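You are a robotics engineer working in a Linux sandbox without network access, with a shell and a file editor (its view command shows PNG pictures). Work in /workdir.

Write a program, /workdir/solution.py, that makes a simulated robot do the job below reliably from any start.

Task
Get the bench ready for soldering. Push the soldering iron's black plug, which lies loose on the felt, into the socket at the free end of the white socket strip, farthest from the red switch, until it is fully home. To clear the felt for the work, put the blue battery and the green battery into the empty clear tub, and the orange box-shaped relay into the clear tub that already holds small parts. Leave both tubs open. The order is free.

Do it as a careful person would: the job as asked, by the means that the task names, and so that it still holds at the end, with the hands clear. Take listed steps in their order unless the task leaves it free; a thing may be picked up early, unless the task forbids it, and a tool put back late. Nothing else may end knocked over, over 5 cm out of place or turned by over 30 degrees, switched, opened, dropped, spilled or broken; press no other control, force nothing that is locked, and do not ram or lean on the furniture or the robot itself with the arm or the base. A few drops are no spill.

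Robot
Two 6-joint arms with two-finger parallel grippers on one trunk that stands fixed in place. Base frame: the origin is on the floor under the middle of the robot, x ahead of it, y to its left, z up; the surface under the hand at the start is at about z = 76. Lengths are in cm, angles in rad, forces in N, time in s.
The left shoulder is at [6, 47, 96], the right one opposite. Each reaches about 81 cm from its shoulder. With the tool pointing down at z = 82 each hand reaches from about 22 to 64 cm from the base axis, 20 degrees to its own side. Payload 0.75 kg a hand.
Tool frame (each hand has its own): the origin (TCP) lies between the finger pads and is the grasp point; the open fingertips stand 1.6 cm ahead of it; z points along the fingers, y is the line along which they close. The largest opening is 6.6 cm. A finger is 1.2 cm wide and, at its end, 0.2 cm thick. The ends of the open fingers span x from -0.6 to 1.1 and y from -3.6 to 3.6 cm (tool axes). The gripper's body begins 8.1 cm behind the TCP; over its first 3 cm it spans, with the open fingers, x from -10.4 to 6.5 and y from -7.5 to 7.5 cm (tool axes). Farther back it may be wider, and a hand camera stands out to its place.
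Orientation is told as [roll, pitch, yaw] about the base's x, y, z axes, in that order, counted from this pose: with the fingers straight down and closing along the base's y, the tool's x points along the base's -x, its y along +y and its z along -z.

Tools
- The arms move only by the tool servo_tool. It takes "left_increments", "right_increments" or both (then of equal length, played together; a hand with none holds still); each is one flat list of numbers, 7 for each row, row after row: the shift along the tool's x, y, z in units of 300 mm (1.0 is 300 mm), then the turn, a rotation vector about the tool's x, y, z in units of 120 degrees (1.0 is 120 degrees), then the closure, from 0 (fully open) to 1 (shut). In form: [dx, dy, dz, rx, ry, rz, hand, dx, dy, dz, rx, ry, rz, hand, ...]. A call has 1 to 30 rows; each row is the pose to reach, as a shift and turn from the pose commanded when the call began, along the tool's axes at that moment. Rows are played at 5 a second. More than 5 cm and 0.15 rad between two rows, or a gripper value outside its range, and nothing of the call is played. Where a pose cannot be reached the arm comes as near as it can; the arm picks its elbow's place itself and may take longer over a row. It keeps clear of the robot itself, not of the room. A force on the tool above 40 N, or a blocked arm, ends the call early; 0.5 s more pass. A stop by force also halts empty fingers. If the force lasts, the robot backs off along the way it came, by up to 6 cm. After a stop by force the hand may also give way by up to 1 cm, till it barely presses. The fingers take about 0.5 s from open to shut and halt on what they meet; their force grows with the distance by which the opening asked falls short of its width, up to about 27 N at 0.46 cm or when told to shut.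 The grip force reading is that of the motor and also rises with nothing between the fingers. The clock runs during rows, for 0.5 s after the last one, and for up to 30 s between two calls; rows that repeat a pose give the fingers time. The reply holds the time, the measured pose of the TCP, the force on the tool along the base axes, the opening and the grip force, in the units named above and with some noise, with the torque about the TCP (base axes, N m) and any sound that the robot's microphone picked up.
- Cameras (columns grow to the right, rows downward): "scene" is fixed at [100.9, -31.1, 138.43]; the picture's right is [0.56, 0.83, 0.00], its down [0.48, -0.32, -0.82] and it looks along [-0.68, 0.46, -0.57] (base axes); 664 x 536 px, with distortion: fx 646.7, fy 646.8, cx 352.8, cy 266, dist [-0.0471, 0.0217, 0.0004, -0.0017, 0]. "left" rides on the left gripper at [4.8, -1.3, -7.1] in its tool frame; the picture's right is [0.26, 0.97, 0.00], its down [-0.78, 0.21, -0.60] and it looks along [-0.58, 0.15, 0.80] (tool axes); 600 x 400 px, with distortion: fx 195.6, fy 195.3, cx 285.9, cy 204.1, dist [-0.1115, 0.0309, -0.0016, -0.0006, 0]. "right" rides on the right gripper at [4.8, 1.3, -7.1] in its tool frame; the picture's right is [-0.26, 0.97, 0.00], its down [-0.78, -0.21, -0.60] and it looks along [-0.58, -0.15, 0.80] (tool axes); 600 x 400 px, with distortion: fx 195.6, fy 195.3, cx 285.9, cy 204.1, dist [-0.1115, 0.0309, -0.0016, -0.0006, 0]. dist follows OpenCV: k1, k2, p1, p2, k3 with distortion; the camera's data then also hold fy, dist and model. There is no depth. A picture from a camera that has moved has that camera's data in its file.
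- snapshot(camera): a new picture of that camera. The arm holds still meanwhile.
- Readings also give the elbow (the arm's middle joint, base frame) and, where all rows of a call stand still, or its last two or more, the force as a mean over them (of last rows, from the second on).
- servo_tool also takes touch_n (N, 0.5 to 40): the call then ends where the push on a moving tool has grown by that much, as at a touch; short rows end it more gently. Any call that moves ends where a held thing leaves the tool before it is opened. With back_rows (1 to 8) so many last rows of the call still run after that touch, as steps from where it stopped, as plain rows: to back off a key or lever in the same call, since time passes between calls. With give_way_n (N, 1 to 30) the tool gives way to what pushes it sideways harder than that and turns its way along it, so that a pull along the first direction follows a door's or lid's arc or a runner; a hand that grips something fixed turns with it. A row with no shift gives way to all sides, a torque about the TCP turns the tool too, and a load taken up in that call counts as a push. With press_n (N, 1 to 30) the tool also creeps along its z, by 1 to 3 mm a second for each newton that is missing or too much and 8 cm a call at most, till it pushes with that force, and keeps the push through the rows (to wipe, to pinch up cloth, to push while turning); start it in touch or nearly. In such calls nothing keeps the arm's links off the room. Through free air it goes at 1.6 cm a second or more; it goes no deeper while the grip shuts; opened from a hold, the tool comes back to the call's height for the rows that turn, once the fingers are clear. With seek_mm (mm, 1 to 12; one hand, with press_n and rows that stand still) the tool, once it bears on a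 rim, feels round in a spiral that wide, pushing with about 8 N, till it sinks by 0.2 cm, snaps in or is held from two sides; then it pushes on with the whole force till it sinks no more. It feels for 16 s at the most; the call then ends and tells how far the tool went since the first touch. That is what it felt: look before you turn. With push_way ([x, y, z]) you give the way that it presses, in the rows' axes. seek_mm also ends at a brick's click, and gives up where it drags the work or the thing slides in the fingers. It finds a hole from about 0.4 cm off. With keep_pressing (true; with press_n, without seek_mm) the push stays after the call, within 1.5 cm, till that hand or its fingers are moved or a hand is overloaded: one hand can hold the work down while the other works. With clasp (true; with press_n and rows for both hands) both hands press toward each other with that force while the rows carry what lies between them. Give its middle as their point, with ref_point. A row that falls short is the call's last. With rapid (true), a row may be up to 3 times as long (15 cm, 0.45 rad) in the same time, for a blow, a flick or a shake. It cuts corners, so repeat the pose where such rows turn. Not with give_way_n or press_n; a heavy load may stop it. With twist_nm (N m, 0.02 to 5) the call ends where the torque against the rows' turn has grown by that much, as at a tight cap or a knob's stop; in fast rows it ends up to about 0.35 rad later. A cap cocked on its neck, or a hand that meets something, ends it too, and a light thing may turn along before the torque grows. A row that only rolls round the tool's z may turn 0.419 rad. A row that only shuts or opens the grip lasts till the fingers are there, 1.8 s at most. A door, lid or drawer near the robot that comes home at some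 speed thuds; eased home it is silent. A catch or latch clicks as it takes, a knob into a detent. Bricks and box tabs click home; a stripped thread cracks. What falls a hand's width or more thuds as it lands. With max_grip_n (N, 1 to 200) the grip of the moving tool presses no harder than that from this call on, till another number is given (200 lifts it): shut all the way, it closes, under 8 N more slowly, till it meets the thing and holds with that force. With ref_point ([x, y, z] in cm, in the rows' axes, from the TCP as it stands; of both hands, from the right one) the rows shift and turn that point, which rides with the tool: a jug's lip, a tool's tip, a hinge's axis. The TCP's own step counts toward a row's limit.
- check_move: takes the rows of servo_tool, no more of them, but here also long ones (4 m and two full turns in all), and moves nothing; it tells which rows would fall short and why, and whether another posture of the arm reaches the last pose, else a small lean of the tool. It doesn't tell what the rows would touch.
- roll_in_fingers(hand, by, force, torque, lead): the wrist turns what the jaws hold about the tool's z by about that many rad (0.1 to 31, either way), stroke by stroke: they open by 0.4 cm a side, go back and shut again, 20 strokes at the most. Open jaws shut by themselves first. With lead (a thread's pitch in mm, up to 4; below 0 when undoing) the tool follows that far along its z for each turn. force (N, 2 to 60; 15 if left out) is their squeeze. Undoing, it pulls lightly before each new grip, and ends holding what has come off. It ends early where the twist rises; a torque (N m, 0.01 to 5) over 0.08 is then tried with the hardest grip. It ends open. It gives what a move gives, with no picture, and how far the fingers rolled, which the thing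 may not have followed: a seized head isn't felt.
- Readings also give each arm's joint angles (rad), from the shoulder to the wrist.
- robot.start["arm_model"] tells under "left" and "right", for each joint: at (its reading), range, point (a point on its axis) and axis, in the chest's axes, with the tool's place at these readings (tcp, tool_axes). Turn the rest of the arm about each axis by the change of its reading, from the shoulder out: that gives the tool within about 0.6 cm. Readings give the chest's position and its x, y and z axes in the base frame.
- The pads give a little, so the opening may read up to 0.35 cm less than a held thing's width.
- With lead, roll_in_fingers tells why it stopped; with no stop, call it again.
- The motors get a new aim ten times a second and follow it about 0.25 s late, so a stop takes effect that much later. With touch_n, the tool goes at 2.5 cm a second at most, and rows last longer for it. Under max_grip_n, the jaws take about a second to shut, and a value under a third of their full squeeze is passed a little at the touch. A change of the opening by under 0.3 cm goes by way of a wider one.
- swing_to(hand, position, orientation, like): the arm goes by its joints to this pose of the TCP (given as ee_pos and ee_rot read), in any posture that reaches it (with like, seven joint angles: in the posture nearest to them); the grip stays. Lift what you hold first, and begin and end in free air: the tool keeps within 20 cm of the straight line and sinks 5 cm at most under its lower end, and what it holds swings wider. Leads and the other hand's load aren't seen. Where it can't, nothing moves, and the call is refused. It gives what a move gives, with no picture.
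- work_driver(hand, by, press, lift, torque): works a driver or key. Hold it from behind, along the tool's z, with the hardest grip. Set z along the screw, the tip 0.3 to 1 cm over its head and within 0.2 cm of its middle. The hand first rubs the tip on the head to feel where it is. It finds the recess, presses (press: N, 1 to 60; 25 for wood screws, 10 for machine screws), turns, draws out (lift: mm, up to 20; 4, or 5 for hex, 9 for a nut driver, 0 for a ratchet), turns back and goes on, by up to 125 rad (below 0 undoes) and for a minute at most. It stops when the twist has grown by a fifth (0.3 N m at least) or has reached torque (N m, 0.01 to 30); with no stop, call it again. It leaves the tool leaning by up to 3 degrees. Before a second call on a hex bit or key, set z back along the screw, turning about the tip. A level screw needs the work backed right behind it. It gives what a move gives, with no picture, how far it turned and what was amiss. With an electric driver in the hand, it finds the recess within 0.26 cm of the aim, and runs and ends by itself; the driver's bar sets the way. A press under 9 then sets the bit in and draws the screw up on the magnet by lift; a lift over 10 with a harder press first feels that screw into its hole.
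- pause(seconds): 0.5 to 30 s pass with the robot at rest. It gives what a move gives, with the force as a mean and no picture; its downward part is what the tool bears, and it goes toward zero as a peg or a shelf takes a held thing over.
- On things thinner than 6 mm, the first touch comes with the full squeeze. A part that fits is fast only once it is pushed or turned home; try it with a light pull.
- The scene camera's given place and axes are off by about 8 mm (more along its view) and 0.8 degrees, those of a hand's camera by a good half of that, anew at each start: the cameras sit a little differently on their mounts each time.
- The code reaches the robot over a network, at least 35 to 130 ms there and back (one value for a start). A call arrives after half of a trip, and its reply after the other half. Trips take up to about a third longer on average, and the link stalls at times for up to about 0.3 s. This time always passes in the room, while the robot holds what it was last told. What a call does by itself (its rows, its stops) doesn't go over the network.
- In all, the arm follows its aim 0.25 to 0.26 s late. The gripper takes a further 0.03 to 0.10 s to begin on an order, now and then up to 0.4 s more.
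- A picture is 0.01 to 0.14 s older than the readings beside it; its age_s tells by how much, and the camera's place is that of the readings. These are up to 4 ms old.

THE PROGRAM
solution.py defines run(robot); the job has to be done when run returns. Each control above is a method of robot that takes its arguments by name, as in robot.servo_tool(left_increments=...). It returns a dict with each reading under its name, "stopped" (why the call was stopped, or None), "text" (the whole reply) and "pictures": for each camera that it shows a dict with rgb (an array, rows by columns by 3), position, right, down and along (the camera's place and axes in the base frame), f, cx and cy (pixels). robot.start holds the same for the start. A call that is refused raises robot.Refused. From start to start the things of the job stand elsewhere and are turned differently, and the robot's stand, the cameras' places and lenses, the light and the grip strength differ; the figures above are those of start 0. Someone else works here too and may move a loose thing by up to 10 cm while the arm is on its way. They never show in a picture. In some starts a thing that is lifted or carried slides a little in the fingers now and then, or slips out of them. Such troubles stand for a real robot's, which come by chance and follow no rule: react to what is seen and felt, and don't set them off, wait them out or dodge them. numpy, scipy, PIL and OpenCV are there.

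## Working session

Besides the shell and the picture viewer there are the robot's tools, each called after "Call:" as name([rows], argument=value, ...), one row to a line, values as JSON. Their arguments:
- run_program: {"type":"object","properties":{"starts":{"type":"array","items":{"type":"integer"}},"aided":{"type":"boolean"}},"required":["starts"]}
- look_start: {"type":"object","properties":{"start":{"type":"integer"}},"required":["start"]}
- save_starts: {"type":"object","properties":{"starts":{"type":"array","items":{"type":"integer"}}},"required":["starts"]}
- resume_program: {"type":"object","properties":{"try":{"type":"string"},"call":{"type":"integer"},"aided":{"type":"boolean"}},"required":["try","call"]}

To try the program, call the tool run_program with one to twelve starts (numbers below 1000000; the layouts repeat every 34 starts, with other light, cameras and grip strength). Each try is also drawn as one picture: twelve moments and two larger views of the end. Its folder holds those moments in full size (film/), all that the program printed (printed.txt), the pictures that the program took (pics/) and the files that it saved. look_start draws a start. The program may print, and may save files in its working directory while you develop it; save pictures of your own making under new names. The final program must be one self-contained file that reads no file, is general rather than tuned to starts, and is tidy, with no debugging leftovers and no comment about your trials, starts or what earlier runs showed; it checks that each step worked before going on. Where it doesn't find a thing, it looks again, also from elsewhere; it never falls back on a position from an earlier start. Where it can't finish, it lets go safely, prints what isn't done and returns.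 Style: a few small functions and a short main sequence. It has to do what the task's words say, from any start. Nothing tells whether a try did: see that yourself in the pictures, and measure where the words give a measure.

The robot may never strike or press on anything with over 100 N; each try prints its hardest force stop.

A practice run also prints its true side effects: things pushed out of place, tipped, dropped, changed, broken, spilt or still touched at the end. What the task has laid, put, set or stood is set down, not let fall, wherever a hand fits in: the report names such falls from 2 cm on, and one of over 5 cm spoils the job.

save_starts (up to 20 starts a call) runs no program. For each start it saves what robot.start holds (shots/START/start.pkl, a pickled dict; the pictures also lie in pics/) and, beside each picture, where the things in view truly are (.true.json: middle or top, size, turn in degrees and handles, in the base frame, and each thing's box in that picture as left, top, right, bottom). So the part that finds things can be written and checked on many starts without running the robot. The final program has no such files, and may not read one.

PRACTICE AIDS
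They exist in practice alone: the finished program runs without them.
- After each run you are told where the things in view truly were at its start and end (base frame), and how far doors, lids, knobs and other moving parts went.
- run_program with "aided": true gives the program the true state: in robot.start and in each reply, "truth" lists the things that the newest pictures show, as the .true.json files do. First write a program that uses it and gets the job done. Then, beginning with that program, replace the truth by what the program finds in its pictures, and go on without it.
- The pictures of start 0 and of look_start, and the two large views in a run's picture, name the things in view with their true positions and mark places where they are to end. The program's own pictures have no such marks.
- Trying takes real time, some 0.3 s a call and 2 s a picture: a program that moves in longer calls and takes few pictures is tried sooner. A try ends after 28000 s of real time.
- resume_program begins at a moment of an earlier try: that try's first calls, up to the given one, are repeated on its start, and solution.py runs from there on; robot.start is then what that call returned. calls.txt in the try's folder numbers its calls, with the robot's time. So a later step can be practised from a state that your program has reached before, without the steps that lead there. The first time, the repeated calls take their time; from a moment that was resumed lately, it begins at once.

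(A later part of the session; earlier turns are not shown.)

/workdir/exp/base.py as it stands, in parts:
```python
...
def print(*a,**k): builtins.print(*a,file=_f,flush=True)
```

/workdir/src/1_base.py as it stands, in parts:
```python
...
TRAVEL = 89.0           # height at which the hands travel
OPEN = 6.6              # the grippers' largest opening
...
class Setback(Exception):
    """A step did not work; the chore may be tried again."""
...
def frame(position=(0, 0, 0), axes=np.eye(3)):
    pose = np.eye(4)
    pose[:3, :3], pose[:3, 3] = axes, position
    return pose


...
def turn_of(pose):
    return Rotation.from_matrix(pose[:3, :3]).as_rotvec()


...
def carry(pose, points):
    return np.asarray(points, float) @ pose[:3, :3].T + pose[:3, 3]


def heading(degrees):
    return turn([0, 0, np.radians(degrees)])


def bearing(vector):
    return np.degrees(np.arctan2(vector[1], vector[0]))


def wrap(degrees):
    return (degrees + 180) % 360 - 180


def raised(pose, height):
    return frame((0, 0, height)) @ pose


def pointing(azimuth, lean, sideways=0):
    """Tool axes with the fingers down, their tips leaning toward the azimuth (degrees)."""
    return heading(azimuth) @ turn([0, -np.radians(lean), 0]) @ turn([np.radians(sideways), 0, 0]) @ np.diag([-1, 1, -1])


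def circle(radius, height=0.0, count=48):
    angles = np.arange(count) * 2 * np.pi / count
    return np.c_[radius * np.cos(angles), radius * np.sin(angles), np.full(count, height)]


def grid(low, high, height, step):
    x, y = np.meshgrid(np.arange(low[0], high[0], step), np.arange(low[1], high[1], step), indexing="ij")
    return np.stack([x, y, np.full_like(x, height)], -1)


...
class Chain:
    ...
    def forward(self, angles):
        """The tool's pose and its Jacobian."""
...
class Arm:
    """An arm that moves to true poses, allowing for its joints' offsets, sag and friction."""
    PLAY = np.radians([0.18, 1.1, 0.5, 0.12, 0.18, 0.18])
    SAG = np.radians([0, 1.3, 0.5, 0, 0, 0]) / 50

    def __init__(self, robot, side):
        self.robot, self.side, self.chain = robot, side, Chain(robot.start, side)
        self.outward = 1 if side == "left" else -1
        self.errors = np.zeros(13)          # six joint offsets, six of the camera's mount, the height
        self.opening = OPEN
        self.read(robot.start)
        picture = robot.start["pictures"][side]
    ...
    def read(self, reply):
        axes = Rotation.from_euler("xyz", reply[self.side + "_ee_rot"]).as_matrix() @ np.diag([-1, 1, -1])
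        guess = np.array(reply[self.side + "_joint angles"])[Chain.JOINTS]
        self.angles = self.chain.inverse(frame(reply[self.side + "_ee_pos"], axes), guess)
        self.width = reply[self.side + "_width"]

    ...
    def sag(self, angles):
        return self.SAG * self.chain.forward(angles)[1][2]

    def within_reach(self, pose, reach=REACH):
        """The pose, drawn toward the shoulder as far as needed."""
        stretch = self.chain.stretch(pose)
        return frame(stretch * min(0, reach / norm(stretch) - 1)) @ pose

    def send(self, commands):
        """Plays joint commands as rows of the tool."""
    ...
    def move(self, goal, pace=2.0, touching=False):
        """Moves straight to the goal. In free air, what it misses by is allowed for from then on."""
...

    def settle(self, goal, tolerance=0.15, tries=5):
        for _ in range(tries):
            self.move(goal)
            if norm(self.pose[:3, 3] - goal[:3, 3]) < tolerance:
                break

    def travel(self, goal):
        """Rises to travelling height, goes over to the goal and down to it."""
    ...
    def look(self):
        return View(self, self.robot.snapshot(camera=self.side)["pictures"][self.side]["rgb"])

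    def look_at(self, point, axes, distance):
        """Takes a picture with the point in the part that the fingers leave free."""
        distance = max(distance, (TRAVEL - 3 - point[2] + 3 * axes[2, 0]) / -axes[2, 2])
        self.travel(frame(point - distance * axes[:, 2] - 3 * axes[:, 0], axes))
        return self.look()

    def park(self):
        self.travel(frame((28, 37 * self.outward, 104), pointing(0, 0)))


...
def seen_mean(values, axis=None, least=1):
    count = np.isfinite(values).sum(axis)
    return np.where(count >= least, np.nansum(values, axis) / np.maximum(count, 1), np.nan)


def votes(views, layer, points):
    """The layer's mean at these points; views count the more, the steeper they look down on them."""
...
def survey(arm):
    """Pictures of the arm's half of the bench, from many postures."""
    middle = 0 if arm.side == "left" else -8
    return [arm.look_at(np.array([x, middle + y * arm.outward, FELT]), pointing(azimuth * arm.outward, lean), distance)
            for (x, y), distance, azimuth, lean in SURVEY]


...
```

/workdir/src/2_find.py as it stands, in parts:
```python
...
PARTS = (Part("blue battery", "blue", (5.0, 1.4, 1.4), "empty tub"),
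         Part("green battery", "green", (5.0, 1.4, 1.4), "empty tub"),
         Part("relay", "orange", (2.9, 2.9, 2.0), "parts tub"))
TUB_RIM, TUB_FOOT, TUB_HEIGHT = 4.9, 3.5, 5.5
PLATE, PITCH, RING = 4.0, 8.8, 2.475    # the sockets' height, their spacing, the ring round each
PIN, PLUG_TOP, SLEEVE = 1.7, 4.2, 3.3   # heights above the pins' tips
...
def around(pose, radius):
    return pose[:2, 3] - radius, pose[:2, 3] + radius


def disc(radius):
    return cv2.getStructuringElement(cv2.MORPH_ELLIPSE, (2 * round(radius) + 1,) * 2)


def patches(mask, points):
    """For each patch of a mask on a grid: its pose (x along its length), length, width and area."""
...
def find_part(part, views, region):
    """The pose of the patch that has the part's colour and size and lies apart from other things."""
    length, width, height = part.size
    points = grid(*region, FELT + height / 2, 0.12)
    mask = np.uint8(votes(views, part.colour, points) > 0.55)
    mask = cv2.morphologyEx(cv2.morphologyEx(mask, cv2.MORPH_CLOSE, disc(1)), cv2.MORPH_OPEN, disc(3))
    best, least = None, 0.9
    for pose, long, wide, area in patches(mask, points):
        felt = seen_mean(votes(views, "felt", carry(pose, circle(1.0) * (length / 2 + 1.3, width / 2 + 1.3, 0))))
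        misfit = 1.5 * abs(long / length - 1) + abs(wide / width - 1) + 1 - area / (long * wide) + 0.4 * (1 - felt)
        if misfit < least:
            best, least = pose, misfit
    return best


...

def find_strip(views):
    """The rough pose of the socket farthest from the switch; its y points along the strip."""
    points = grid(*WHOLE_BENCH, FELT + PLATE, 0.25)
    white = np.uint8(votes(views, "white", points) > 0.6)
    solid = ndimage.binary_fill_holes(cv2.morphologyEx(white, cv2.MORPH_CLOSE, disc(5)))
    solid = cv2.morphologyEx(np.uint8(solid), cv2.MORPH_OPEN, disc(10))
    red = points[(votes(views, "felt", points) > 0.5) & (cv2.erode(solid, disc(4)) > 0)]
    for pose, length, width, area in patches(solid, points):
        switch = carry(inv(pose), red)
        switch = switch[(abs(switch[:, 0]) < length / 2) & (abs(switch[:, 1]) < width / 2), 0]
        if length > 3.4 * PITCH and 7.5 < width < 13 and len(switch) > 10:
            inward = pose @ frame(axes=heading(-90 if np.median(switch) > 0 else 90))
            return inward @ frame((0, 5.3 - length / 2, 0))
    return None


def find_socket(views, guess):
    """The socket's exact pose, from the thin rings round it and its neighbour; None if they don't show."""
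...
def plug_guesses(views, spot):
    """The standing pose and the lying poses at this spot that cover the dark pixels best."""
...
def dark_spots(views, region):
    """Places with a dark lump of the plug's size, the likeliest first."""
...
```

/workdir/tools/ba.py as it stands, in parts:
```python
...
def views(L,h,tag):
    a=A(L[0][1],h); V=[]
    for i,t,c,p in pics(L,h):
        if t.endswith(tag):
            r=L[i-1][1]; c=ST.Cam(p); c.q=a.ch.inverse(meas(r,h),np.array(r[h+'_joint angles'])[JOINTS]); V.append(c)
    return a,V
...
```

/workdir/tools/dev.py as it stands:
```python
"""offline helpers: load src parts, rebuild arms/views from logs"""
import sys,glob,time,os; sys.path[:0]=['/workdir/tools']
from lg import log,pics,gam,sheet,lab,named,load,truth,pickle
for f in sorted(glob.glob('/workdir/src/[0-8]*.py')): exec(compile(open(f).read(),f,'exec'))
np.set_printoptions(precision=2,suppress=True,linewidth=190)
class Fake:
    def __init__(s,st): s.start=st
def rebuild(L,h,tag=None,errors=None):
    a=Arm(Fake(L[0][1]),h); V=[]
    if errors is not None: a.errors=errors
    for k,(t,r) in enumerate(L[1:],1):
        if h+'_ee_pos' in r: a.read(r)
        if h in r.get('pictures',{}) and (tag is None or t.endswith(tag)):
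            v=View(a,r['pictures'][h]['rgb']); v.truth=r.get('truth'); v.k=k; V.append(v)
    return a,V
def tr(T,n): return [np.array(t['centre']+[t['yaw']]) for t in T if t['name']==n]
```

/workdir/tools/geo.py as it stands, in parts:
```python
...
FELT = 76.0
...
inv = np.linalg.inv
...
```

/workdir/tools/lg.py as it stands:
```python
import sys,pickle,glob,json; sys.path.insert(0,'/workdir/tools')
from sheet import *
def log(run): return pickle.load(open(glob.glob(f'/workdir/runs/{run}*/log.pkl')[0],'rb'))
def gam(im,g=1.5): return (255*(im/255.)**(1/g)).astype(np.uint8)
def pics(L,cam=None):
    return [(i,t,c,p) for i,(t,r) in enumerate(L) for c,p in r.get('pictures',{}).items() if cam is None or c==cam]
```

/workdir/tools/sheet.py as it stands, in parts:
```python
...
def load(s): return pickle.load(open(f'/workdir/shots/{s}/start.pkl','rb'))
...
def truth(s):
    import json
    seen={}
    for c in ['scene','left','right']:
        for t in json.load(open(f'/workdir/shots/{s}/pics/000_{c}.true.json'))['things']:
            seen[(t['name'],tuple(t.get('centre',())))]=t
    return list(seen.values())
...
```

View /workdir/view/a.png

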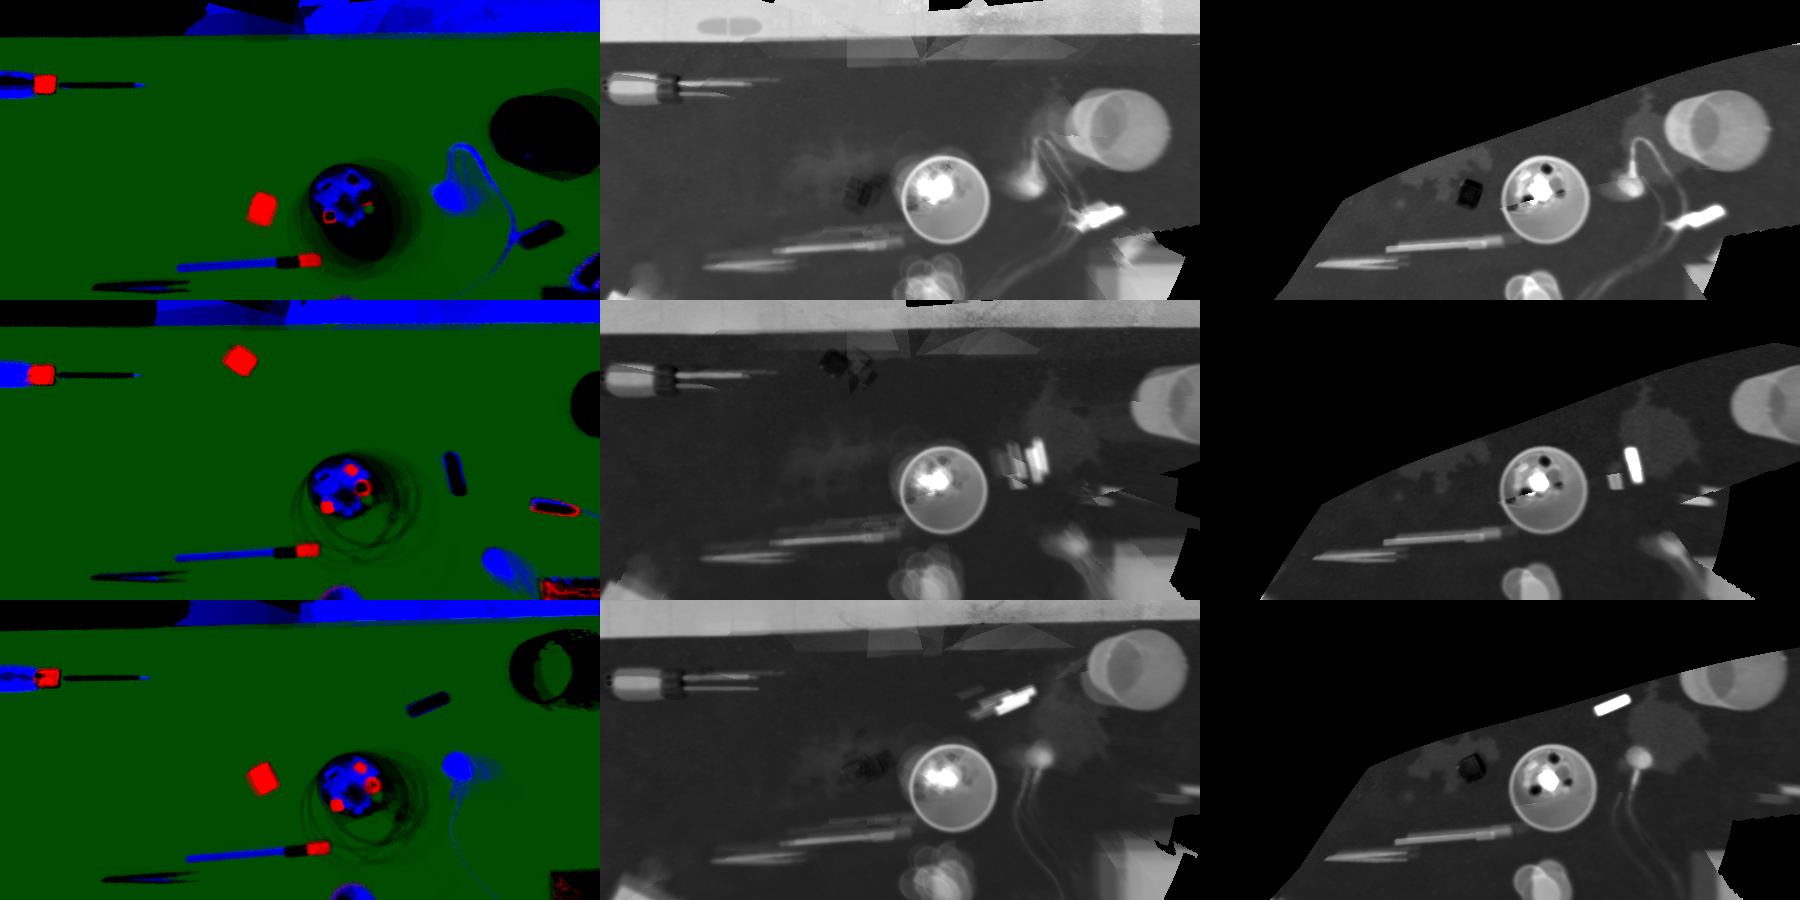

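```bash
cd /workdir; python - <<'E'
p='src/2_find.py'; s=open(p).read()
old=s[s.index('    best, least = None, 0.9'):s.index('def find_strip')]
new='''    best, least = None, 0.85
    for pose, long, wide, area in patches(mask, points):
        dark = seen_mean(votes(views, "dark", carry(pose, circle(1.0) * (length / 2 + 1, width / 2 + 1, 0))))
        misfit = 0.6 * (abs(long - 1.05 * length) + abs(wide - 1.05 * width)) + 1 - area / (long * wide) + dark
        if misfit < least:
            best, least = pose, misfit
    return best


def find_tubs(views, region):
    """The poses of the tubs by name; their walls lie like a pale veil over the felt."""
    step = 0.2
    points = grid(region[0] - np.float64(6), region[1] + np.float64(6), FELT + TUB_HEIGHT, step)
    veil = votes(views, "veil", points)
    rises = []
    for way in circle(1 / step, count=36)[:, :2]:
        wall, rim, outside = (ndimage.shift(veil, -np.round(way * radius), order=0, cval=np.nan)
                              for radius in (TUB_RIM - 0.9, TUB_RIM - 0.3, TUB_RIM + 0.55))
        rises.append(np.clip((np.minimum(wall + 0.05, rim) - outside) / 0.15, -1, 1) * np.where(wall < 0.93, 1, 0.3))
    score = ndimage.gaussian_filter(np.nan_to_num(seen_mean(np.array(rises), 0, least=18)), 1.5)
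    peaks = (score == ndimage.maximum_filter(score, int(14 / step))) & (score > 0.5)
    tubs = {}
    for x, y, _ in points[peaks][np.argsort(score[peaks])]:
        floor = np.concatenate([circle(radius, FELT + 1.3) for radius in (1.2, 2.2, 3.0)]) + (x, y, 0)
        filled = seen_mean(votes(views, "dark", floor)) > 0.15
        tubs["parts tub" if filled else "empty tub"] = frame((x, y, FELT))
    return tubs


'''
open(p,'w').write(s.replace(old,new))
E
cat > src/3_plan.py <<'E'


# ---------------------------------------------------------------- keeping clear

def hand_points(opening):
    """Points on the fingers and on the front of the gripper's body, in the tool's frame."""
    depths = np.arange(1.6, -7.5, -0.7)
    back, front, thick = (np.interp(-depths, (-1.6, 3.5, 7), sizes)
                          for sizes in ((-0.6, -1.2, -1.6), (0.9, 2.0, 3.3), (0.25, 2.2, 3.3)))
    fingers = [np.c_[x, side * (opening / 2 + y), depths]
               for x in (back, (back + front) / 2, front) for y in (0 * thick, thick) for side in (1, -1)]
    body = [(x, y, -8.1) for x in (-3, 0, 3.5) for y in np.linspace(-7.5, 7.5, 9)]
    cameras = [(x, y, -8.1) for x in (-10.4, -7, 5, 6.5) for y in np.linspace(-3.5, 3.5, 5)]
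    return np.concatenate(fingers + [body, cameras])


def from_tub(tub, points, inside=False):
    """Distances of points from a tub's wall, for things meant to be inside it or outside."""
    height = points[..., 2] - FELT
    out = norm(points[..., :2] - tub[:2, 3], axis=-1) - np.interp(height, (0, TUB_HEIGHT), (TUB_FOOT, TUB_RIM))
    return np.maximum(-out if inside else out - 0.3, height - TUB_HEIGHT - 0.2)


def from_strip(socket, points):
    local = carry(inv(socket), points)
    strip = np.max([abs(local[..., 0]) - 4.8, -5.8 - local[..., 1], local[..., 2]], 0)
    other_plug = np.maximum(norm(local[..., :2] - (0, 2 * PITCH), axis=-1) - 3.5, local[..., 2] - 2.7)
    return np.minimum(strip, other_plug)


def from_sleeve(points):
    """Distances of points in the plug's frame from its sleeve and the start of its cord."""
    return norm(points - np.clip(points[..., :1], 1.5, 4.5) * (1, 0, 0) - (0, 0, SLEEVE), axis=-1) - 0.45


class Bench:
    """Where things were last seen, by name."""

    def __init__(self):
        self.places = {}

    def room(self, points, within=None, skip=()):
        """The least distance of the points from the tall things; they may be within one of the tubs."""
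        gaps = [9.0]
        for name, pose in self.places.items():
            if name.endswith("tub"):
                gaps.append(from_tub(pose, points, name == within).min())
            elif name == "socket" and name not in skip:
                gaps.append(from_strip(pose, points).min())
            elif name == "plug" and name not in skip:
                local = carry(inv(pose), points)
                gaps.append(min(norm(local - (0, 0, 2.8), axis=-1).min() - 2.1, from_sleeve(local).min()))
        return min(gaps)

    def tub_round(self, pose):
        """The name of the tub in which this pose lies, if any."""
        return next((name for name, tub in self.places.items()
                     if name.endswith("tub") and norm(tub[:2, 3] - pose[:2, 3]) < TUB_FOOT + 0.5), None)


def clutter(views, points):
    """How many of the low points are seen against bare felt in none of the views."""
    low = points[points[:, 2] < FELT + 2.5]
    felt = np.array([view.at("felt", low) for view in views])
    return np.sum(np.isfinite(felt).any(0) & ~(felt > 0.5).any(0))


def strain(arm, pose):
    """A cost for the posture in which the arm holds this pose; infinite if it cannot."""
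    stretch = arm.chain.stretch(pose)
    roll = abs(wrap(bearing(-pose[:3, 0]) - bearing(stretch)))
    if not 25 < norm(stretch) <= REACH or roll > 115:
        return np.inf
    pitch = np.arctan2(stretch[2], norm(stretch[:2])) - np.arccos(norm(stretch) / 60.6)
    forearm = np.r_[np.cos(pitch) * stretch[:2] / norm(stretch[:2]), np.sin(pitch)]
    bend = np.degrees(np.arccos(np.clip(forearm @ pose[:3, 2], -1, 1)))
    return max(0, norm(stretch) - 54.5) / 4 + max(0, 22 - bend) / 6 + (roll / 120) ** 2


def facing(arm, point, swing=0):
    """Tool axes with which the arm can comfortably look at a point."""
    out = point[:2] - arm.chain.shoulder[:2]
    return pointing(bearing(out) + swing, np.clip((norm(out) - 52) * 1.6, 0, 30))


# ---------------------------------------------------------------- planning for the small parts

def corners(part):
    length, width, height = part.size
    if length > width:
        return np.concatenate([circle(width / 2, end, 8)[:, ::-1] for end in (-length / 2, length / 2)])
    return np.array(list(itertools.product((-0.5, 0.5), repeat=3))) * part.size


def part_grasps(part, arm, pose, bench, views):
    """Ways to grasp a part, the best first: the tool's pose and the opening to come with."""
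    length, width, height = part.size
    rolls = length > width
    tips, within, found = hand_points(width), bench.tub_round(pose), []
    for side, skew, lean, sideways in itertools.product(range(0, 360, 180 if rolls else 90), (0, -18, 18),
                                                        range(-40, 41, 10), (0, -10, 10, -20, 20) if rolls else (0,)):
        axes = pointing(bearing(pose[:3, 0]) + side + skew, lean, sideways)
        tool = frame(pose[:3, 3] - axes @ (0.2, 0, 1.6 - height / 2 + 0.2), axes)
        tool = raised(tool, pose[2, 3] - height / 2 + 0.2 - carry(tool, tips)[:, 2].min())
        effort = strain(arm, tool) + abs(skew) / 12 + abs(lean) / 25 + abs(sideways) / 12
        for spare in (1.8, 1.1) if np.isfinite(effort) else ():
            hand = carry(tool, hand_points(width + spare))
            room = bench.room(hand, within)
            if room > 0.1:
                cost = effort + max(0, 1 - room) * 2 + 0.3 * clutter(views, hand) * (within is None) - spare
                found.append((cost, tool, width + spare))
    return [(tool, opening) for _, tool, opening in sorted(found, key=lambda way: way[0])]


def tub_drop(part, arm, grasp, held, bench, views=()):
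    """The tool's pose that sets a held part on its tub's floor, beside what is there; None if there is none."""
    tub, hand, shape = bench.places[part.tub], hand_points(part.size[1] + 0.8), carry(held, corners(part))
    rolls = part.size[0] > part.size[1]
    lean = np.degrees(np.arcsin(-grasp[2, 0]))
    best, least = None, np.inf
    for azimuth, tip, sideways in itertools.product(range(-180, 180, 20), (0, -10, 10, -20, 20), (0, -10, 10, -20, 20)):
        axes = pointing(azimuth, lean + tip, sideways)
        tool = frame(tub[:3, 3] - axes @ held[:3, 3], axes)
        tool = raised(tool, FELT + 0.25 - carry(tool, np.r_[shape, hand])[:, 2].min())
        effort = strain(arm, tool) + abs(tip) / 10 + abs(sideways) / (15 if rolls else 8)
        for along, across in itertools.product((0, -0.6, 0.6), (0, -1.3, 1.3)) if effort < least else ():
            shifted = frame(heading(azimuth) @ (along, across, 0)) @ tool
            above = raised(shifted, 0 if part.tub == "empty tub" else 2)
            room = min(bench.room(carry(above, hand), part.tub), bench.room(carry(above, shape), part.tub) + 0.2)
            cost = effort + max(0, 0.9 - room) * 4 + 6 * crowding(views, carry(shifted, shape), azimuth)
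            if room > 0.1 and cost < least and np.isfinite(strain(arm, shifted)):
                best, least = shifted, cost
    return best


def crowding(views, shape, azimuth):
    """The share of a part's place, with the fingers beside it, that is taken by coloured things."""
    if not views:
        return 0
    spots = grid((-2, -1.2), (2.1, 1.3), 0, 0.4).reshape(-1, 3) @ heading(azimuth).T + shape.mean(0)
    return np.nan_to_num(seen_mean(votes(views, "blue", spots) + votes(views, "green", spots)))


# ---------------------------------------------------------------- planning for the plug

PLUG_OPENING = 5.4


def plug_grips(leans):
    """Tool poses in the plug's frame that hold its body and leave its sleeve free, each with a cost."""
    grips = []
    for azimuth, lean in itertools.product(range(-180, 180, 6), leans):
        tool = frame((0, 0, 3.15), pointing(azimuth, lean))
        room = min(from_sleeve(carry(tool @ frame((0, 0, -back)), hand_points(opening))).min()
                   for opening, back in ((3.4, 0), (4.4, 0), (PLUG_OPENING, 0), (PLUG_OPENING, 0.35)))
        if room > 0.15:
            grips.append((tool, max(0, 0.7 - room) * 2 + max(0, lean - 35) / 8))
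    return grips


def plug_pick_cost(arm, plug, grip, bench):
    cost = strain(arm, plug @ grip)
    if np.isfinite(cost):
        hand = np.concatenate([carry(plug @ grip @ frame((0, 0, -back)), hand_points(PLUG_OPENING)) for back in (0, 2, 4)])
        room = min(bench.room(hand, skip=("plug",)), hand[:, 2].min() - FELT + 0.2)
        cost += max(0, 1.2 - room) * 2 if room > 0.2 else np.inf
    return cost


def seatings(arm, socket):
    """The grips with which the arm can bring the plug into the socket: grip, the plug's pose there, cost."""
    ways = []
    for (grip, cost), half_turn in itertools.product(plug_grips(range(24, 51, 3)), (0, 180)):
        seat = socket @ frame(axes=heading(half_turn))
        cost += max(strain(arm, seat @ grip), strain(arm, raised(seat, 3) @ grip))
        if np.isfinite(cost):
            ways.append((grip, seat, cost + 0.5 * (half_turn > 0)))
    return ways


def plan_plugging(arm, plug, ways, bench):
    """The best of the ways for a plug at this pose, as cost, grip and seat; None if none works."""
    best = None
    for grip, seat, cost in ways:
        twist = np.degrees(norm(turn_of(seat @ inv(plug))))
        cost += (twist / 70) ** 2
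        if twist < 150 and (best is None or cost < best[0]):
            cost += plug_pick_cost(arm, plug, grip, bench)
            if np.isfinite(cost) and (best is None or cost < best[0]):
                best = cost, grip, seat
    return best
E
cat > /tmp/t.py <<'E'
exec(open('/workdir/tools/dev.py').read())
st=load(0); arms={h:Arm(Fake(st),h) for h in ('left','right')}
def des(t): return '(%d %d %d)'%(bearing(-t[:3,0]),round(np.degrees(np.arcsin(-t[2,0]))),round(np.degrees(np.arcsin(t[2,1]))))
class NoV:
    def at(s,l,p): return np.ones(len(p))
W={}
for s in range(34):
    T=truth(s); b=Bench(); o=[]
    def P(n): return [frame(t[:3],heading(t[3])) for t in tr(T,n)]
    try:
        b.places={'empty tub':P('lidded spare tub')[0],'parts tub':P('clear parts tub')[0]}
    except IndexError: print(s,'missing'); continue
    y=19 if b.places['parts tub'][1,3]>-13 else 14
    for k in b.places: b.places[k][2,3]=76
    b.places['socket']=frame((65,y,80)); p=tr(T,'soldering iron plug')[0]; pl=frame((*p[:2],76),heading(p[3]-90))@frame((-.8,0,0)); b.places['plug']=pl
    t=time.time()
    for part,pose,h in [(PARTS[0],x,'left') for x in P('penlight battery')[:2]]+[(PARTS[2],x,'right') for x in P('orange power relay')[:1]]:
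        G=part_grasps(part,arms[h],pose,b,[NoV()]); r='NONE'
        for k,(tool,op) in enumerate(G[:6]):
            d=tub_drop(part,arms[h],tool,inv(tool)@pose,b)
            if d is not None: r='%d%s%.1f>%s'%(k,des(tool),op,des(d)); break
        o.append(r)
    if y not in W: W[y]=seatings(arms['left'],b.places['socket'])
    pp=plan_plugging(arms['left'],pl,W[y],b)
    print(s,*o,'| plug',pl[:2,3].round(),round(bearing(pl[:3,0])),pp and ('%.1f'%pp[0],des(pp[1]),round(bearing(pp[2][:3,0]))),'%.1fs'%(time.time()-t))
print({k:len(v) for k,v in W.items()})
E
python /tmp/t.py
```

```text
0 0(-66 10 0)3.2>(-40 10 0) 0(-49 30 0)3.2>(-40 10 0) 0(70 0 0)4.7>(40 0 0) | plug [48.  1.] -177 ('2.0', '(162 30 0)', 180) 1.1s
1 0(-132 10 0)3.2>(-40 10 0) 0(-98 0 10)3.2>(-40 0 0) 0(-10 0 0)4.7>(40 0 0) | plug [60.  9.] 35 ('4.1', '(-29 42 0)', 0) 0.4s
2 0(0 0 0)3.2>(-40 0 0) 0(23 20 0)3.2>(-40 10 0) 0(4 0 0)4.7>(40 0 0) | plug [51.  1.] -55 ('1.3', '(-17 36 0)', 0) 1.0s
3 0(-17 0 0)3.2>(-59 0 0) 0(-37 0 0)3.2>(-59 0 0) 0(12 0 0)4.7>(40 0 0) | plug [45. -2.] -13 ('0.1', '(-24 33 0)', 0) 0.4s
4 0(-147 0 10)3.2>(-40 0 0) 0(25 0 0)3.2>(-40 0 0) 0(-4 0 0)4.7>(40 0 0) | plug [58. 12.] -72 None 0.4s
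5 0(12 10 -10)3.2>(-40 10 0) 0(-96 0 0)3.2>(-40 0 0) 0(54 0 0)4.7>(40 0 0) | plug [57.  7.] 34 ('1.5', '(-36 36 0)', 0) 0.4s
6 0(12 0 -20)3.2>(-40 0 0) 0(18 0 0)3.2>(-40 0 0) 0(-1 0 0)4.7>(40 0 0) | plug [48.  5.] 117 ('2.3', '(168 39 0)', 180) 0.4s
7 0(-59 40 0)3.2>(-20 20 0) NONE 0(39 0 0)4.7>(40 0 0) | plug [46. -1.] 168 ('0.7', '(168 36 0)', 180) 0.7s
8 0(26 0 -10)3.2>(-20 0 0) 0(41 10 -20)3.2>(-20 10 0) 0(48 0 0)4.7>(40 0 0) | plug [54. -4.] 50 None 0.4s
9 0(-94 20 0)3.2>(-20 10 0) 0(-95 0 10)3.2>(-20 0 0) 0(11 0 0)4.7>(40 0 0) | plug [58. 10.] -19 ('1.7', '(0 36 0)', 0) 0.5s
10 0(-76 30 0)3.2>(-59 10 0) 0(-10 0 0)3.2>(-59 0 0) 0(-1 0 0)4.7>(40 0 0) | plug [48. -2.] -143 None 0.5s
11 0(-66 20 0)3.2>(-40 10 0) 0(-89 0 0)3.2>(-40 0 0) 0(61 0 0)4.7>(40 0 0) | plug [52. -2.] 76 None 0.4s
12 0(-69 10 0)3.2>(-40 10 0) 0(-96 0 0)3.2>(-40 0 0) 0(26 0 0)4.7>(40 0 0) | plug [46.  1.] -16 ('0.4', '(-24 30 0)', 0) 0.5s
13 0(23 0 -20)3.2>(-40 0 0) 0(-63 0 20)3.2>(-40 0 0) 0(21 0 0)4.7>(40 0 0) | plug [48.  2.] -97 ('2.7', '(0 36 0)', 0) 0.3s
14 0(-87 20 0)3.2>(-40 10 0) 0(-29 10 0)3.2>(-40 10 0) 0(60 0 0)4.7>(40 0 0) | plug [49. -1.] -80 ('1.9', '(0 36 0)', 0) 0.5s
15 0(-58 20 0)3.2>(-40 10 0) 0(20 0 0)3.2>(-40 0 0) 0(-29 0 0)4.7>(40 0 0) | plug [52.  2.] 31 ('1.2', '(-29 36 0)', 0) 0.5s
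16 0(10 0 -10)3.2>(-40 0 0) 0(-92 0 20)3.2>(-40 0 0) 0(-15 0 0)4.7>(40 0 0) | plug [52.  2.] 153 ('1.1', '(168 30 0)', 180) 0.3s
17 0(-49 0 0)3.2>(-40 0 0) 0(14 0 0)3.2>(-40 0 0) 0(65 0 0)4.7>(40 0 0) | plug [59.  8.] 8 ('0.2', '(-24 36 0)', 0) 0.4s
18 0(-96 0 0)3.2>(-40 0 0) 0(-30 0 0)3.2>(-40 0 0) 0(38 0 0)4.7>(40 0 0) | plug [59.  7.] -113 None 0.4s
19 0(-59 20 0)3.2>(-40 10 0) 0(-69 20 9)3.2>(-40 10 0) 0(62 0 0)4.7>(40 0 0) | plug [52.  9.] -7 ('1.3', '(-17 30 0)', 0) 0.5s
20 0(-127 0 0)3.2>(-20 0 0) 0(-1 10 0)3.2>(-20 10 0) 0(61 0 0)4.7>(40 0 0) | plug [59.  6.] -152 None 0.4s
21 0(11 20 -19)3.2>(-59 10 0) 0(-18 10 0)3.2>(-59 10 0) 0(80 0 0)4.7>(40 0 0) | plug [58.  8.] 61 None 0.5s
22 0(-27 10 0)3.2>(-20 10 0) 0(-119 -30 9)2.5>(-20 -10 0) 0(5 0 0)4.7>(40 0 0) | plug [52. -1.] 115 ('2.1', '(-180 39 0)', 180) 0.7s
23 0(-105 0 0)3.2>(-20 0 0) 0(-95 20 0)3.2>(-20 10 0) 0(17 0 0)4.7>(40 0 0) | plug [47.  0.] -79 ('1.6', '(-12 36 0)', 0) 0.5s
24 0(-6 30 0)3.2>(-40 10 0) 0(28 0 0)3.2>(-40 0 0) 0(65 0 0)4.7>(40 0 0) | plug [54.  9.] -158 ('1.0', '(168 36 0)', 180) 0.6s
25 0(18 0 0)3.2>(-40 0 0) 0(34 20 0)3.2>(-40 10 0) 0(63 0 0)4.7>(40 0 0) | plug [52.  2.] -41 ('0.5', '(-24 33 0)', 0) 0.5s
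26 0(-90 0 0)3.2>(-40 0 0) 0(32 0 -10)3.2>(-40 0 0) 0(65 0 0)4.7>(40 0 0) | plug [56. 10.] -32 ('0.6', '(-17 30 0)', 0) 0.5s
27 0(-96 0 0)3.2>(-20 0 0) 0(2 0 0)3.2>(-20 0 0) 0(9 0 0)4.7>(40 0 0) | plug [47.  2.] -118 ('4.5', '(12 39 0)', 0) 0.4s
28 0(-87 0 0)3.2>(-40 0 0) 0(-18 0 0)3.2>(-40 0 0) 0(-15 0 0)4.7>(40 0 0) | plug [44.  1.] -148 ('2.4', '(162 36 0)', 180) 0.4s
29 0(-14 20 0)3.2>(-40 10 0) 0(43 0 -10)3.2>(-40 0 0) 0(83 0 0)4.7>(40 0 0) | plug [55.  9.] -74 ('3.4', '(-6 42 0)', 0) 0.5s
30 0(-26 0 0)3.2>(-40 0 0) 0(-42 0 0)3.2>(-40 0 0) 0(51 0 0)4.7>(40 0 0) | plug [48. -0.] 90 ('4.0', '(-180 33 0)', 180) 0.4s
31 0(-122 0 0)3.2>(-20 0 0) 0(-37 0 0)3.2>(-20 0 0) 0(46 0 0)4.7>(40 0 0) | plug [55. 16.] -84 ('3.6', '(0 33 0)', 0) 0.5s
32 0(-59 20 0)3.2>(-40 10 0) 0(-17 0 0)3.2>(-40 0 0) 0(33 0 0)4.7>(40 0 0) | plug [60. 11.] -111 None 0.4s
33 0(-58 20 0)3.2>(-20 10 0) 0(13 0 0)3.2>(-20 0 0) 0(11 0 0)4.7>(40 0 0) | plug [56. 11.] -43 ('0.8', '(-6 36 0)', 0) 0.5s
{19: 106, 14: 49}
```

```bash
cd /workdir; cat > src/4_act.py <<'E'


# ---------------------------------------------------------------- looking

class Worker:
    """The two arms, their latest surveys and what is known of the bench."""

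    def __init__(self, robot):
        self.left, self.right = Arm(robot, "left"), Arm(robot, "right")
        self.bench, self.surveys, self.busy = Bench(), {}, None

    def use(self, arm):
        """Gets the other arm out of the way and, the first time, calibrates this one."""
        if self.busy is not arm:
            (self.right if arm is self.left else self.left).park()
            self.busy = arm
        if arm not in self.surveys:
            arm.park()
            self.look_round(arm)
        return arm

    def look_round(self, arm):
        """Surveys the arm's half of the bench and notes what is found there."""
        views = survey(arm)
        if arm not in self.surveys:
            calibrate(arm, views)
        self.surveys[arm] = views
        found = {part.name: find_part(part, views, WHOLE_BENCH) for part in PARTS}
        found.update(find_tubs(views, WHOLE_BENCH))
        if arm is self.left:
            found["plug"] = find_plug(views, WHOLE_BENCH, self.bench)
            found["socket"] = self.bench.places.get("socket", find_strip(views))
        self.bench.places.update({name: pose for name, pose in found.items() if pose is not None})

    def place_of(self, name):
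        """Where a thing was last seen; if nowhere, both arms look for it."""
        for arm in (self.right, self.left) if name in ("relay", "parts tub") else (self.left, self.right):
            for _ in range(2):
                if name in self.bench.places:
                    return self.bench.places[name]
                known = arm in self.surveys
                self.use(arm)
                if known:
                    self.look_round(arm)
        raise Setback(f"the {name} is nowhere to be seen")

    def locate(self, arm, name, finder):
        """Finds a thing afresh near its last place, looking closely first, then from higher up."""
        spot = self.bench.places[name]
        for distance, swings, radius in ((15, (-25, 25), 9), (27, (-30, 0, 30), 16), (15, (-40, 0, 40), 9)):
            views = [arm.look_at(spot[:3, 3], facing(arm, spot[:3, 3], swing), distance) for swing in swings]
            pose = finder(views, around(spot, radius))
            if pose is not None:
                near, spot = distance < 20 and norm(pose[:2, 3] - spot[:2, 3]) < 4, pose
                self.bench.places[name] = pose
                if near or len(swings) == 3 and distance < 20:
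                    return pose, views
        del self.bench.places[name]
        raise Setback(f"the {name} is not where it was")


def find_plug(views, region, bench):
    """The pose of the loose plug; None if no dark lump has its outline."""
    best, most = None, 0.55
    for spot in dark_spots(views, region)[:4]:
        nearest = sorted(views, key=lambda view: norm(view.pose[:3, 3] - (*spot, FELT))
                         + 99 * np.isnan(view.at("dark", [(*spot, FELT + 3)])[0]))[:4]
        for number, guess in enumerate(plug_guesses(nearest, spot)):
            pose, share = fit_plug(nearest, guess)
            share -= 0.05 * (number > 0)
            if share > most:
                best, most = pose, share
    return best


# ---------------------------------------------------------------- handling

def close_on(arm, grasp, approach, widths):
    """Comes to the grasp from the given pose, shuts the fingers and checks that they hold such a width."""
    arm.travel(approach)
    arm.settle(approach, 0.3, 2)
    arm.move(frame((approach[:3, 3] - grasp[:3, 3]) * 0.25) @ grasp, pace=1.0)
    arm.move(grasp, pace=0.5, touching=True)
    if norm(arm.pose[:3, 3] - grasp[:3, 3]) > 0.8:
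        raise Setback("the fingers met something on their way")
    arm.settle(grasp, 0.2, 2)
    arm.grip(0)
    if not widths[0] < arm.width < widths[1]:
        raise Setback(f"the fingers shut to {arm.width:.1f} cm")


def lower(arm, goal, give=0.5):
    """Goes down to the goal in small steps, but no farther once it is held back. Returns what is left."""
    for height in np.arange(arm.pose[2, 3] - goal[2, 3] - 0.35, -0.35, -0.35).clip(0):
        arm.move(raised(goal, height), touching=True)
        if arm.pose[2, 3] - goal[2, 3] - height > give:
            break
    return arm.pose[2, 3] - goal[2, 3]


def let_go(arm, opening):
    """Takes the push off what the hand has set down, and opens."""
    arm.move(arm.pose, touching=True)
    arm.grip(min(opening, OPEN))


def check_hold(arm, width):
    if arm.width < width - 0.5:
        raise Setback("the thing has slipped out of the fingers")


def pick_part(worker, arm, part):
    """Picks a part up. Returns the tool's pose at the grasp, and the part's pose in the tool."""
    bench, finder = worker.bench, lambda views, region: find_part(part, views, region)
    arm.grip(OPEN)
    pose, views = worker.locate(arm, part.name, finder)
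    for grasp, opening in part_grasps(part, arm, pose, bench, views)[:6]:
        held = inv(grasp) @ pose
        if tub_drop(part, arm, grasp, held, bench) is not None:
            break
    else:
        raise Setback(f"the {arm.side} hand has no way to take the {part.name} to its tub")
    arm.grip(opening)
    latest = finder([arm.look_at(pose[:3, 3], grasp[:3, :3], 6)], around(pose, 5))
    if latest is None or norm(latest[:2, 3] - pose[:2, 3]) > 1:
        raise Setback(f"the {part.name} has moved")
    close_on(arm, grasp, raised(grasp, 4 if bench.tub_round(pose) is None else 6), (part.size[1] - 0.5, part.size[1] + 0.4))
    return grasp, held


def put_part(worker, arm, part, grasp, held):
    """Sets the held part down in its tub."""
    bench, width = worker.bench, arm.width
    tub, views = worker.locate(arm, part.tub, lambda views, region: find_tubs(views, region).get(part.tub))
    drop = tub_drop(part, arm, grasp, held, bench, views)
    if drop is None:
        raise Setback(f"the {arm.side} hand does not get into the {part.tub}")
    latest = find_tubs([arm.look_at(tub[:3, 3] + (0, 0, 4), drop[:3, :3], 9)], around(tub, 3)).get(part.tub)
    if latest is None or norm(latest[:2, 3] - tub[:2, 3]) > 1:
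        return put_part(worker, arm, part, grasp, held)
    arm.travel(raised(drop, TUB_HEIGHT + 1.5))
    check_hold(arm, width)
    arm.settle(raised(drop, TUB_HEIGHT + 1), 0.3, 2)
    arm.move(raised(drop, 3.6), pace=0.6)
    lower(arm, drop)
    let_go(arm, width + 1.0)
    arm.move(raised(arm.pose, TUB_HEIGHT + 2), pace=0.7)


def is_stowed(worker, arm, part):
    """Looks into the part's tub for it."""
    arm.grip(OPEN)
    tub, views = worker.locate(arm, part.tub, lambda views, region: find_tubs(views, region).get(part.tub))
    areas = []
    for height in np.arange(0.7, 4.5, 0.7):
        points = grid(*around(tub, TUB_RIM), FELT + height, 0.15)
        mask = (votes(views, part.colour, points) > 0.6) & (from_tub(tub, points) < -0.3)
        areas += [area for _, _, _, area in patches(cv2.morphologyEx(np.uint8(mask), cv2.MORPH_OPEN, disc(2)), points)]
    return max(areas, default=0) > 0.55 * part.size[0] * part.size[1]


def stow(worker, part):
    """Takes a part from the felt into its tub."""
    worker.place_of(part.tub)
    worker.place_of(part.name)
    arm = worker.use(worker.right if part.name == "relay" else worker.left)
    grasp, held = pick_part(worker, arm, part)
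    put_part(worker, arm, part, grasp, held)
    if not is_stowed(worker, arm, part):
        raise Setback(f"the {part.name} is not in its tub")
    del worker.bench.places[part.name]


# ---------------------------------------------------------------- the plug

def look_at_socket(worker, arm):
    """The socket's exact pose, seen from where the hand will be when it plugs in."""
    socket = worker.place_of("socket")
    for distance in (13, 9):
        views = [arm.look_at(carry(socket, (0, 2.5, 0)), facing(arm, socket[:3, 3], swing), distance) for swing in (-15, 0, 20)]
        socket = find_socket(views, socket)
        if socket is None:
            del worker.bench.places["socket"]
            raise Setback("the socket's rings are not where they should be")
    worker.bench.places["socket"] = socket
    return socket


def pick_plug(arm, plug, grip, views):
    """Grasps the plug; returns its pose in the tool."""
    arm.grip(OPEN)
    for back in (7, 3.5):
        arm.travel(plug @ grip @ frame((0, 0, -back))) if back > 5 else arm.settle(plug @ grip @ frame((0, 0, -back)), 0.3, 2)
        views = views + [arm.look()]
        latest, share = fit_plug(views[-1:], plug, (0.3, 0.05))
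        if share < 0.5 or norm(latest[:3, 3] - plug[:3, 3]) > 0.8:
            raise Setback("the plug has moved")
        plug = fit_plug(views, plug, searches=(3, 2))[0]
    arm.grip(PLUG_OPENING)
    arm.move(plug @ grip @ frame((0, 0, -1)), pace=0.7)
    arm.settle(plug @ grip, 0.15, 4)
    arm.look()
    arm.grip(0)
    if not 2.7 < arm.width < 3.8:
        raise Setback(f"the fingers shut to {arm.width:.1f} cm on the plug")
    held = inv(arm.pose) @ plug
    return frame((0, -carry(held, (0, 0, 2.3))[1], 0)) @ held


def measure_held(arm, held):
    """The plug's pose in the tool, from a new picture."""
    view = arm.look()
    pose, share = fit_plug([view], view.tool @ held, (0.15, 0.05), (8, 5, 3, 2))
    return inv(view.tool) @ pose


def press(arm, force):
    """Pushes straight down with about this force."""
    arm.bear_down(force)


def insert(arm, seat, held):
    """Feels for the holes with the pins and slides them in as far as the fingers allow."""
    width = arm.width
    arm.travel(raised(seat, 2) @ inv(held))
    check_hold(arm, width)
    for along, across in ((0, 0), (0, 0), (0.2, 0), (-0.2, 0), (0, 0.2), (0, -0.2), (0.4, 0), (-0.4, 0)):
        shift = frame(heading(bearing(-arm.pose[:3, 0])) @ (along, across, 0))
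        arm.settle(shift @ raised(seat, 1.0) @ inv(held), 0.15, 3)
        held = measure_held(arm, held)
        goal = shift @ seat @ inv(held)
        arm.move(raised(goal, 0.6))
        arm.move(raised(goal, 0.35))
        left = lower(arm, raised(goal, -1.3), 0.7)
        arm.look()
        if left < 0.85:
            arm.bear_down(10)
            arm.look()
            return held
        arm.move(raised(goal, 0.8), touching=True)
    raise Setback("the pins do not find the holes")


def push_home(arm, seat, axes):
    """Pushes on the plug's top with the shut fingertips."""
    tip = frame(carry(seat, (0, 0, PLUG_TOP - PIN)) - axes @ (0.7, 0, 1.6), axes)
    arm.grip(0)
    arm.settle(raised(tip, 2.5), 0.15, 3)
    lower(arm, tip)
    for force in (10, 18, 26, 32):
        arm.bear_down(force)
    arm.look()
    arm.move(raised(tip, 3), touching=True)


def plug_in(worker):
    bench, arm = worker.bench, worker.use(worker.left)
    arm.grip(OPEN)
    ways = seatings(arm, look_at_socket(worker, arm))
    worker.place_of("plug")
    plug, views = worker.locate(arm, "plug", lambda views, region: find_plug(views, region, bench))
    plan = plan_plugging(arm, plug, ways, bench)
    if plan is None:
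        raise Setback("no way to take the plug")
    _, grip, seat = plan
    held = pick_plug(arm, plug, grip, views)
    held = insert(arm, seat, held)
    axes = arm.pose[:3, :3]
    let_go(arm, PLUG_OPENING)
    arm.move(arm.pose @ frame((0, 0, -5.5)), pace=0.7)
    arm.look()
    push_home(arm, seat, axes)
    arm.grip(OPEN)
    views = [arm.look_at(seat[:3, 3], facing(arm, seat[:3, 3], swing), 9) for swing in (-25, 25)]
    pose, share = fit_plug(views, raised(seat, -PIN))
    if share < 0.5 or pose[2, 3] - seat[2, 3] + PIN > 0.2:
        raise Setback("the plug is not home")


# ---------------------------------------------------------------- the job

def recover(worker):
    """After a setback: lets go and lifts the hand clear."""
    arm = worker.busy
    if arm is not None:
        arm.grip(min(OPEN, arm.width + 1.2))
        arm.move(arm.within_reach(raised(arm.pose, max(0, TRAVEL - arm.pose[2, 3]))), pace=1.0)


def attempt(worker, name, chore, tries=3):
    for _ in range(tries):
        try:
            return chore()
        except Setback as setback:
            print(f"{name}: {setback}")
            recover(worker)
    print(f"Not done: {name}")


def run(robot):
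    worker = Worker(robot)
    for part in PARTS:
        attempt(worker, part.name, lambda: stow(worker, part))
    attempt(worker, "plug", lambda: plug_in(worker), 1)
    worker.busy.park()
E
python - <<'E'
p='/workdir/src/1_base.py'; s=open(p).read()
s=s.replace('''    def settle(self''','''    def bear_down(self, force):
        """Pushes straight down, with about this force, on what the hand touches."""
        levers = self.chain.forward(self.angles)[1][2]
        self.play = -self.PLAY * np.sign(levers) * (self.GIVE > 0)
        goal = self.angles + self.sag(self.angles) + self.play + self.bias - force * self.GIVE * levers
        self.send([self.command + (goal - self.command) * part for part in (0.25, 0.5, 0.75, 1, 1)])

    def settle(self''')
s=s.replace('''    SAG = np''','''    GIVE = np.array([0, 1 / 200, 1 / 500, 0, 1 / 500, 0]) / 100     # rad for each N cm
    SAG = np''')
open(p,'w').write(s)
E
cat > src/9_dev.py <<'E'


# ======== development only
import pickle as _pk, builtins as _b, traceback as _tb
_LOG=[]; _f=open('dbg.txt','w'); _T={}
np.set_printoptions(precision=2,suppress=True,linewidth=200)
def dbg(*a): _b.print('[%d]'%(len(_LOG)-1),*a,file=_f,flush=True)
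def print(*a): dbg('PRINT',*a); _b.print('[%d]'%(len(_LOG)-1),*a)
def _sh(p):
    if isinstance(p,np.ndarray) and p.shape==(4,4): return str(p[:3,3])+' y%.1f t%.1f'%(bearing(p[:3,0]),np.degrees(np.arccos(min(1,abs(p[2,2])))))
    if isinstance(p,dict): return {k:_sh(v) for k,v in p.items()}
    if isinstance(p,tuple): return ' '.join(str(_sh(v)) for v in p)
    if isinstance(p,float): return round(float(p),2)
    if isinstance(p,list): return 'list%d'%len(p)
    return p
class _R:
    def __init__(s,r): s.r=r; s.start=r.start; s.Refused=r.Refused; _LOG.append(('start',dict(r.start)))
    def __getattr__(s,n):
        def f(**k):
            r=getattr(s.r,n)(**k); d=dict(r); d['args']=k; _LOG.append((n+' '+'/'.join(x.name for x in _tb.extract_stack()[:-1] if x.name in _names),d))
            for t in d.get('truth',[]): _T[t['name'],t['centre'][0]>99]=t
            return r
        return f
_names={'survey','locate','pick_part','put_part','is_stowed','look_at_socket','pick_plug','insert','measure_held','push_home','lower','close_on','let_go','bear_down','grip','shift_plug','recover'}
def _true(n):
    for t,r in _LOG[::-1]:
        if 'truth' in r: return [(x['centre'],x['yaw'],x.get('tilt')) for x in r['truth'] if n in x['name']]
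def _wrap(name,true=None):
    f=globals()[name]
    def g(*a,**k):
        r=f(*a,**k); dbg(name,a[0].name if isinstance(a[0],Part) else '',_sh(r),'TRUE %s'%_true(true(a)) if true and _true('x') is not None else ''); return r
    globals()[name]=g
_wrap('find_part',lambda a:'power relay' if a[0].name=='relay' else 'battery'); _wrap('find_tubs',lambda a:'tub'); _wrap('find_plug',lambda a:'iron plug')
for _n in ('find_strip','find_socket','plan_plugging','lower','is_stowed','tub_drop'): _wrap(_n)
_fp=fit_plug
def fit_plug(*a,**k):
    r=_fp(*a,**k)
    if not any(x.name=='find_plug' for x in _tb.extract_stack()): dbg('fit_plug',len(a[0]),_sh(r),'zaxis',np.degrees(r[0][:2,2]),'c',carry(r[0],(.8,0,2.1)),'TRUE',_true('iron plug'))
    return r
_cal=calibrate
def calibrate(arm,v):
    _cal(arm,v); dbg('cal',arm.side,np.degrees(arm.errors[:6]),arm.errors[6:9],np.degrees(arm.errors[9:12]),arm.errors[12:]); _LOG[0][1]['errors_'+arm.side]=arm.errors
_mv=Arm.move
def _move(s,goal,*a,**k):
    _mv(s,goal,*a,**k); p=s.pose; r=_LOG[-1][1]
    dbg('   mv',_LOG[-1][0][11:],goal[:3,3],'err',p[:3,3]-goal[:3,3],np.degrees(turn_of(p@inv(goal))).round(1),'F',r[s.side+'_ft_force'],'w',s.width)
Arm.move=_move
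_bd=Arm.bear_down
def _bear(s,f):
    _bd(s,f); dbg('   bear',f,s.pose[:3,3],'F',_LOG[-1][1][s.side+'_ft_force'],'w',s.width)
Arm.bear_down=_bear
_run=run
def run(robot):
    try: _run(_R(robot))
    finally: _pk.dump(_LOG,open('log.pkl','wb'))
E
cat > mk.sh <<'E'
#!/bin/sh
cd /workdir; if [ "$1" = final ]; then cat src/[1-8]*.py > solution.py; else cat src/[1-9]*.py > solution.py; fi; python -m py_compile solution.py && wc -l solution.py
E
chmod +x mk.sh; ./mk.sh
```

```text
1158 solution.py
```

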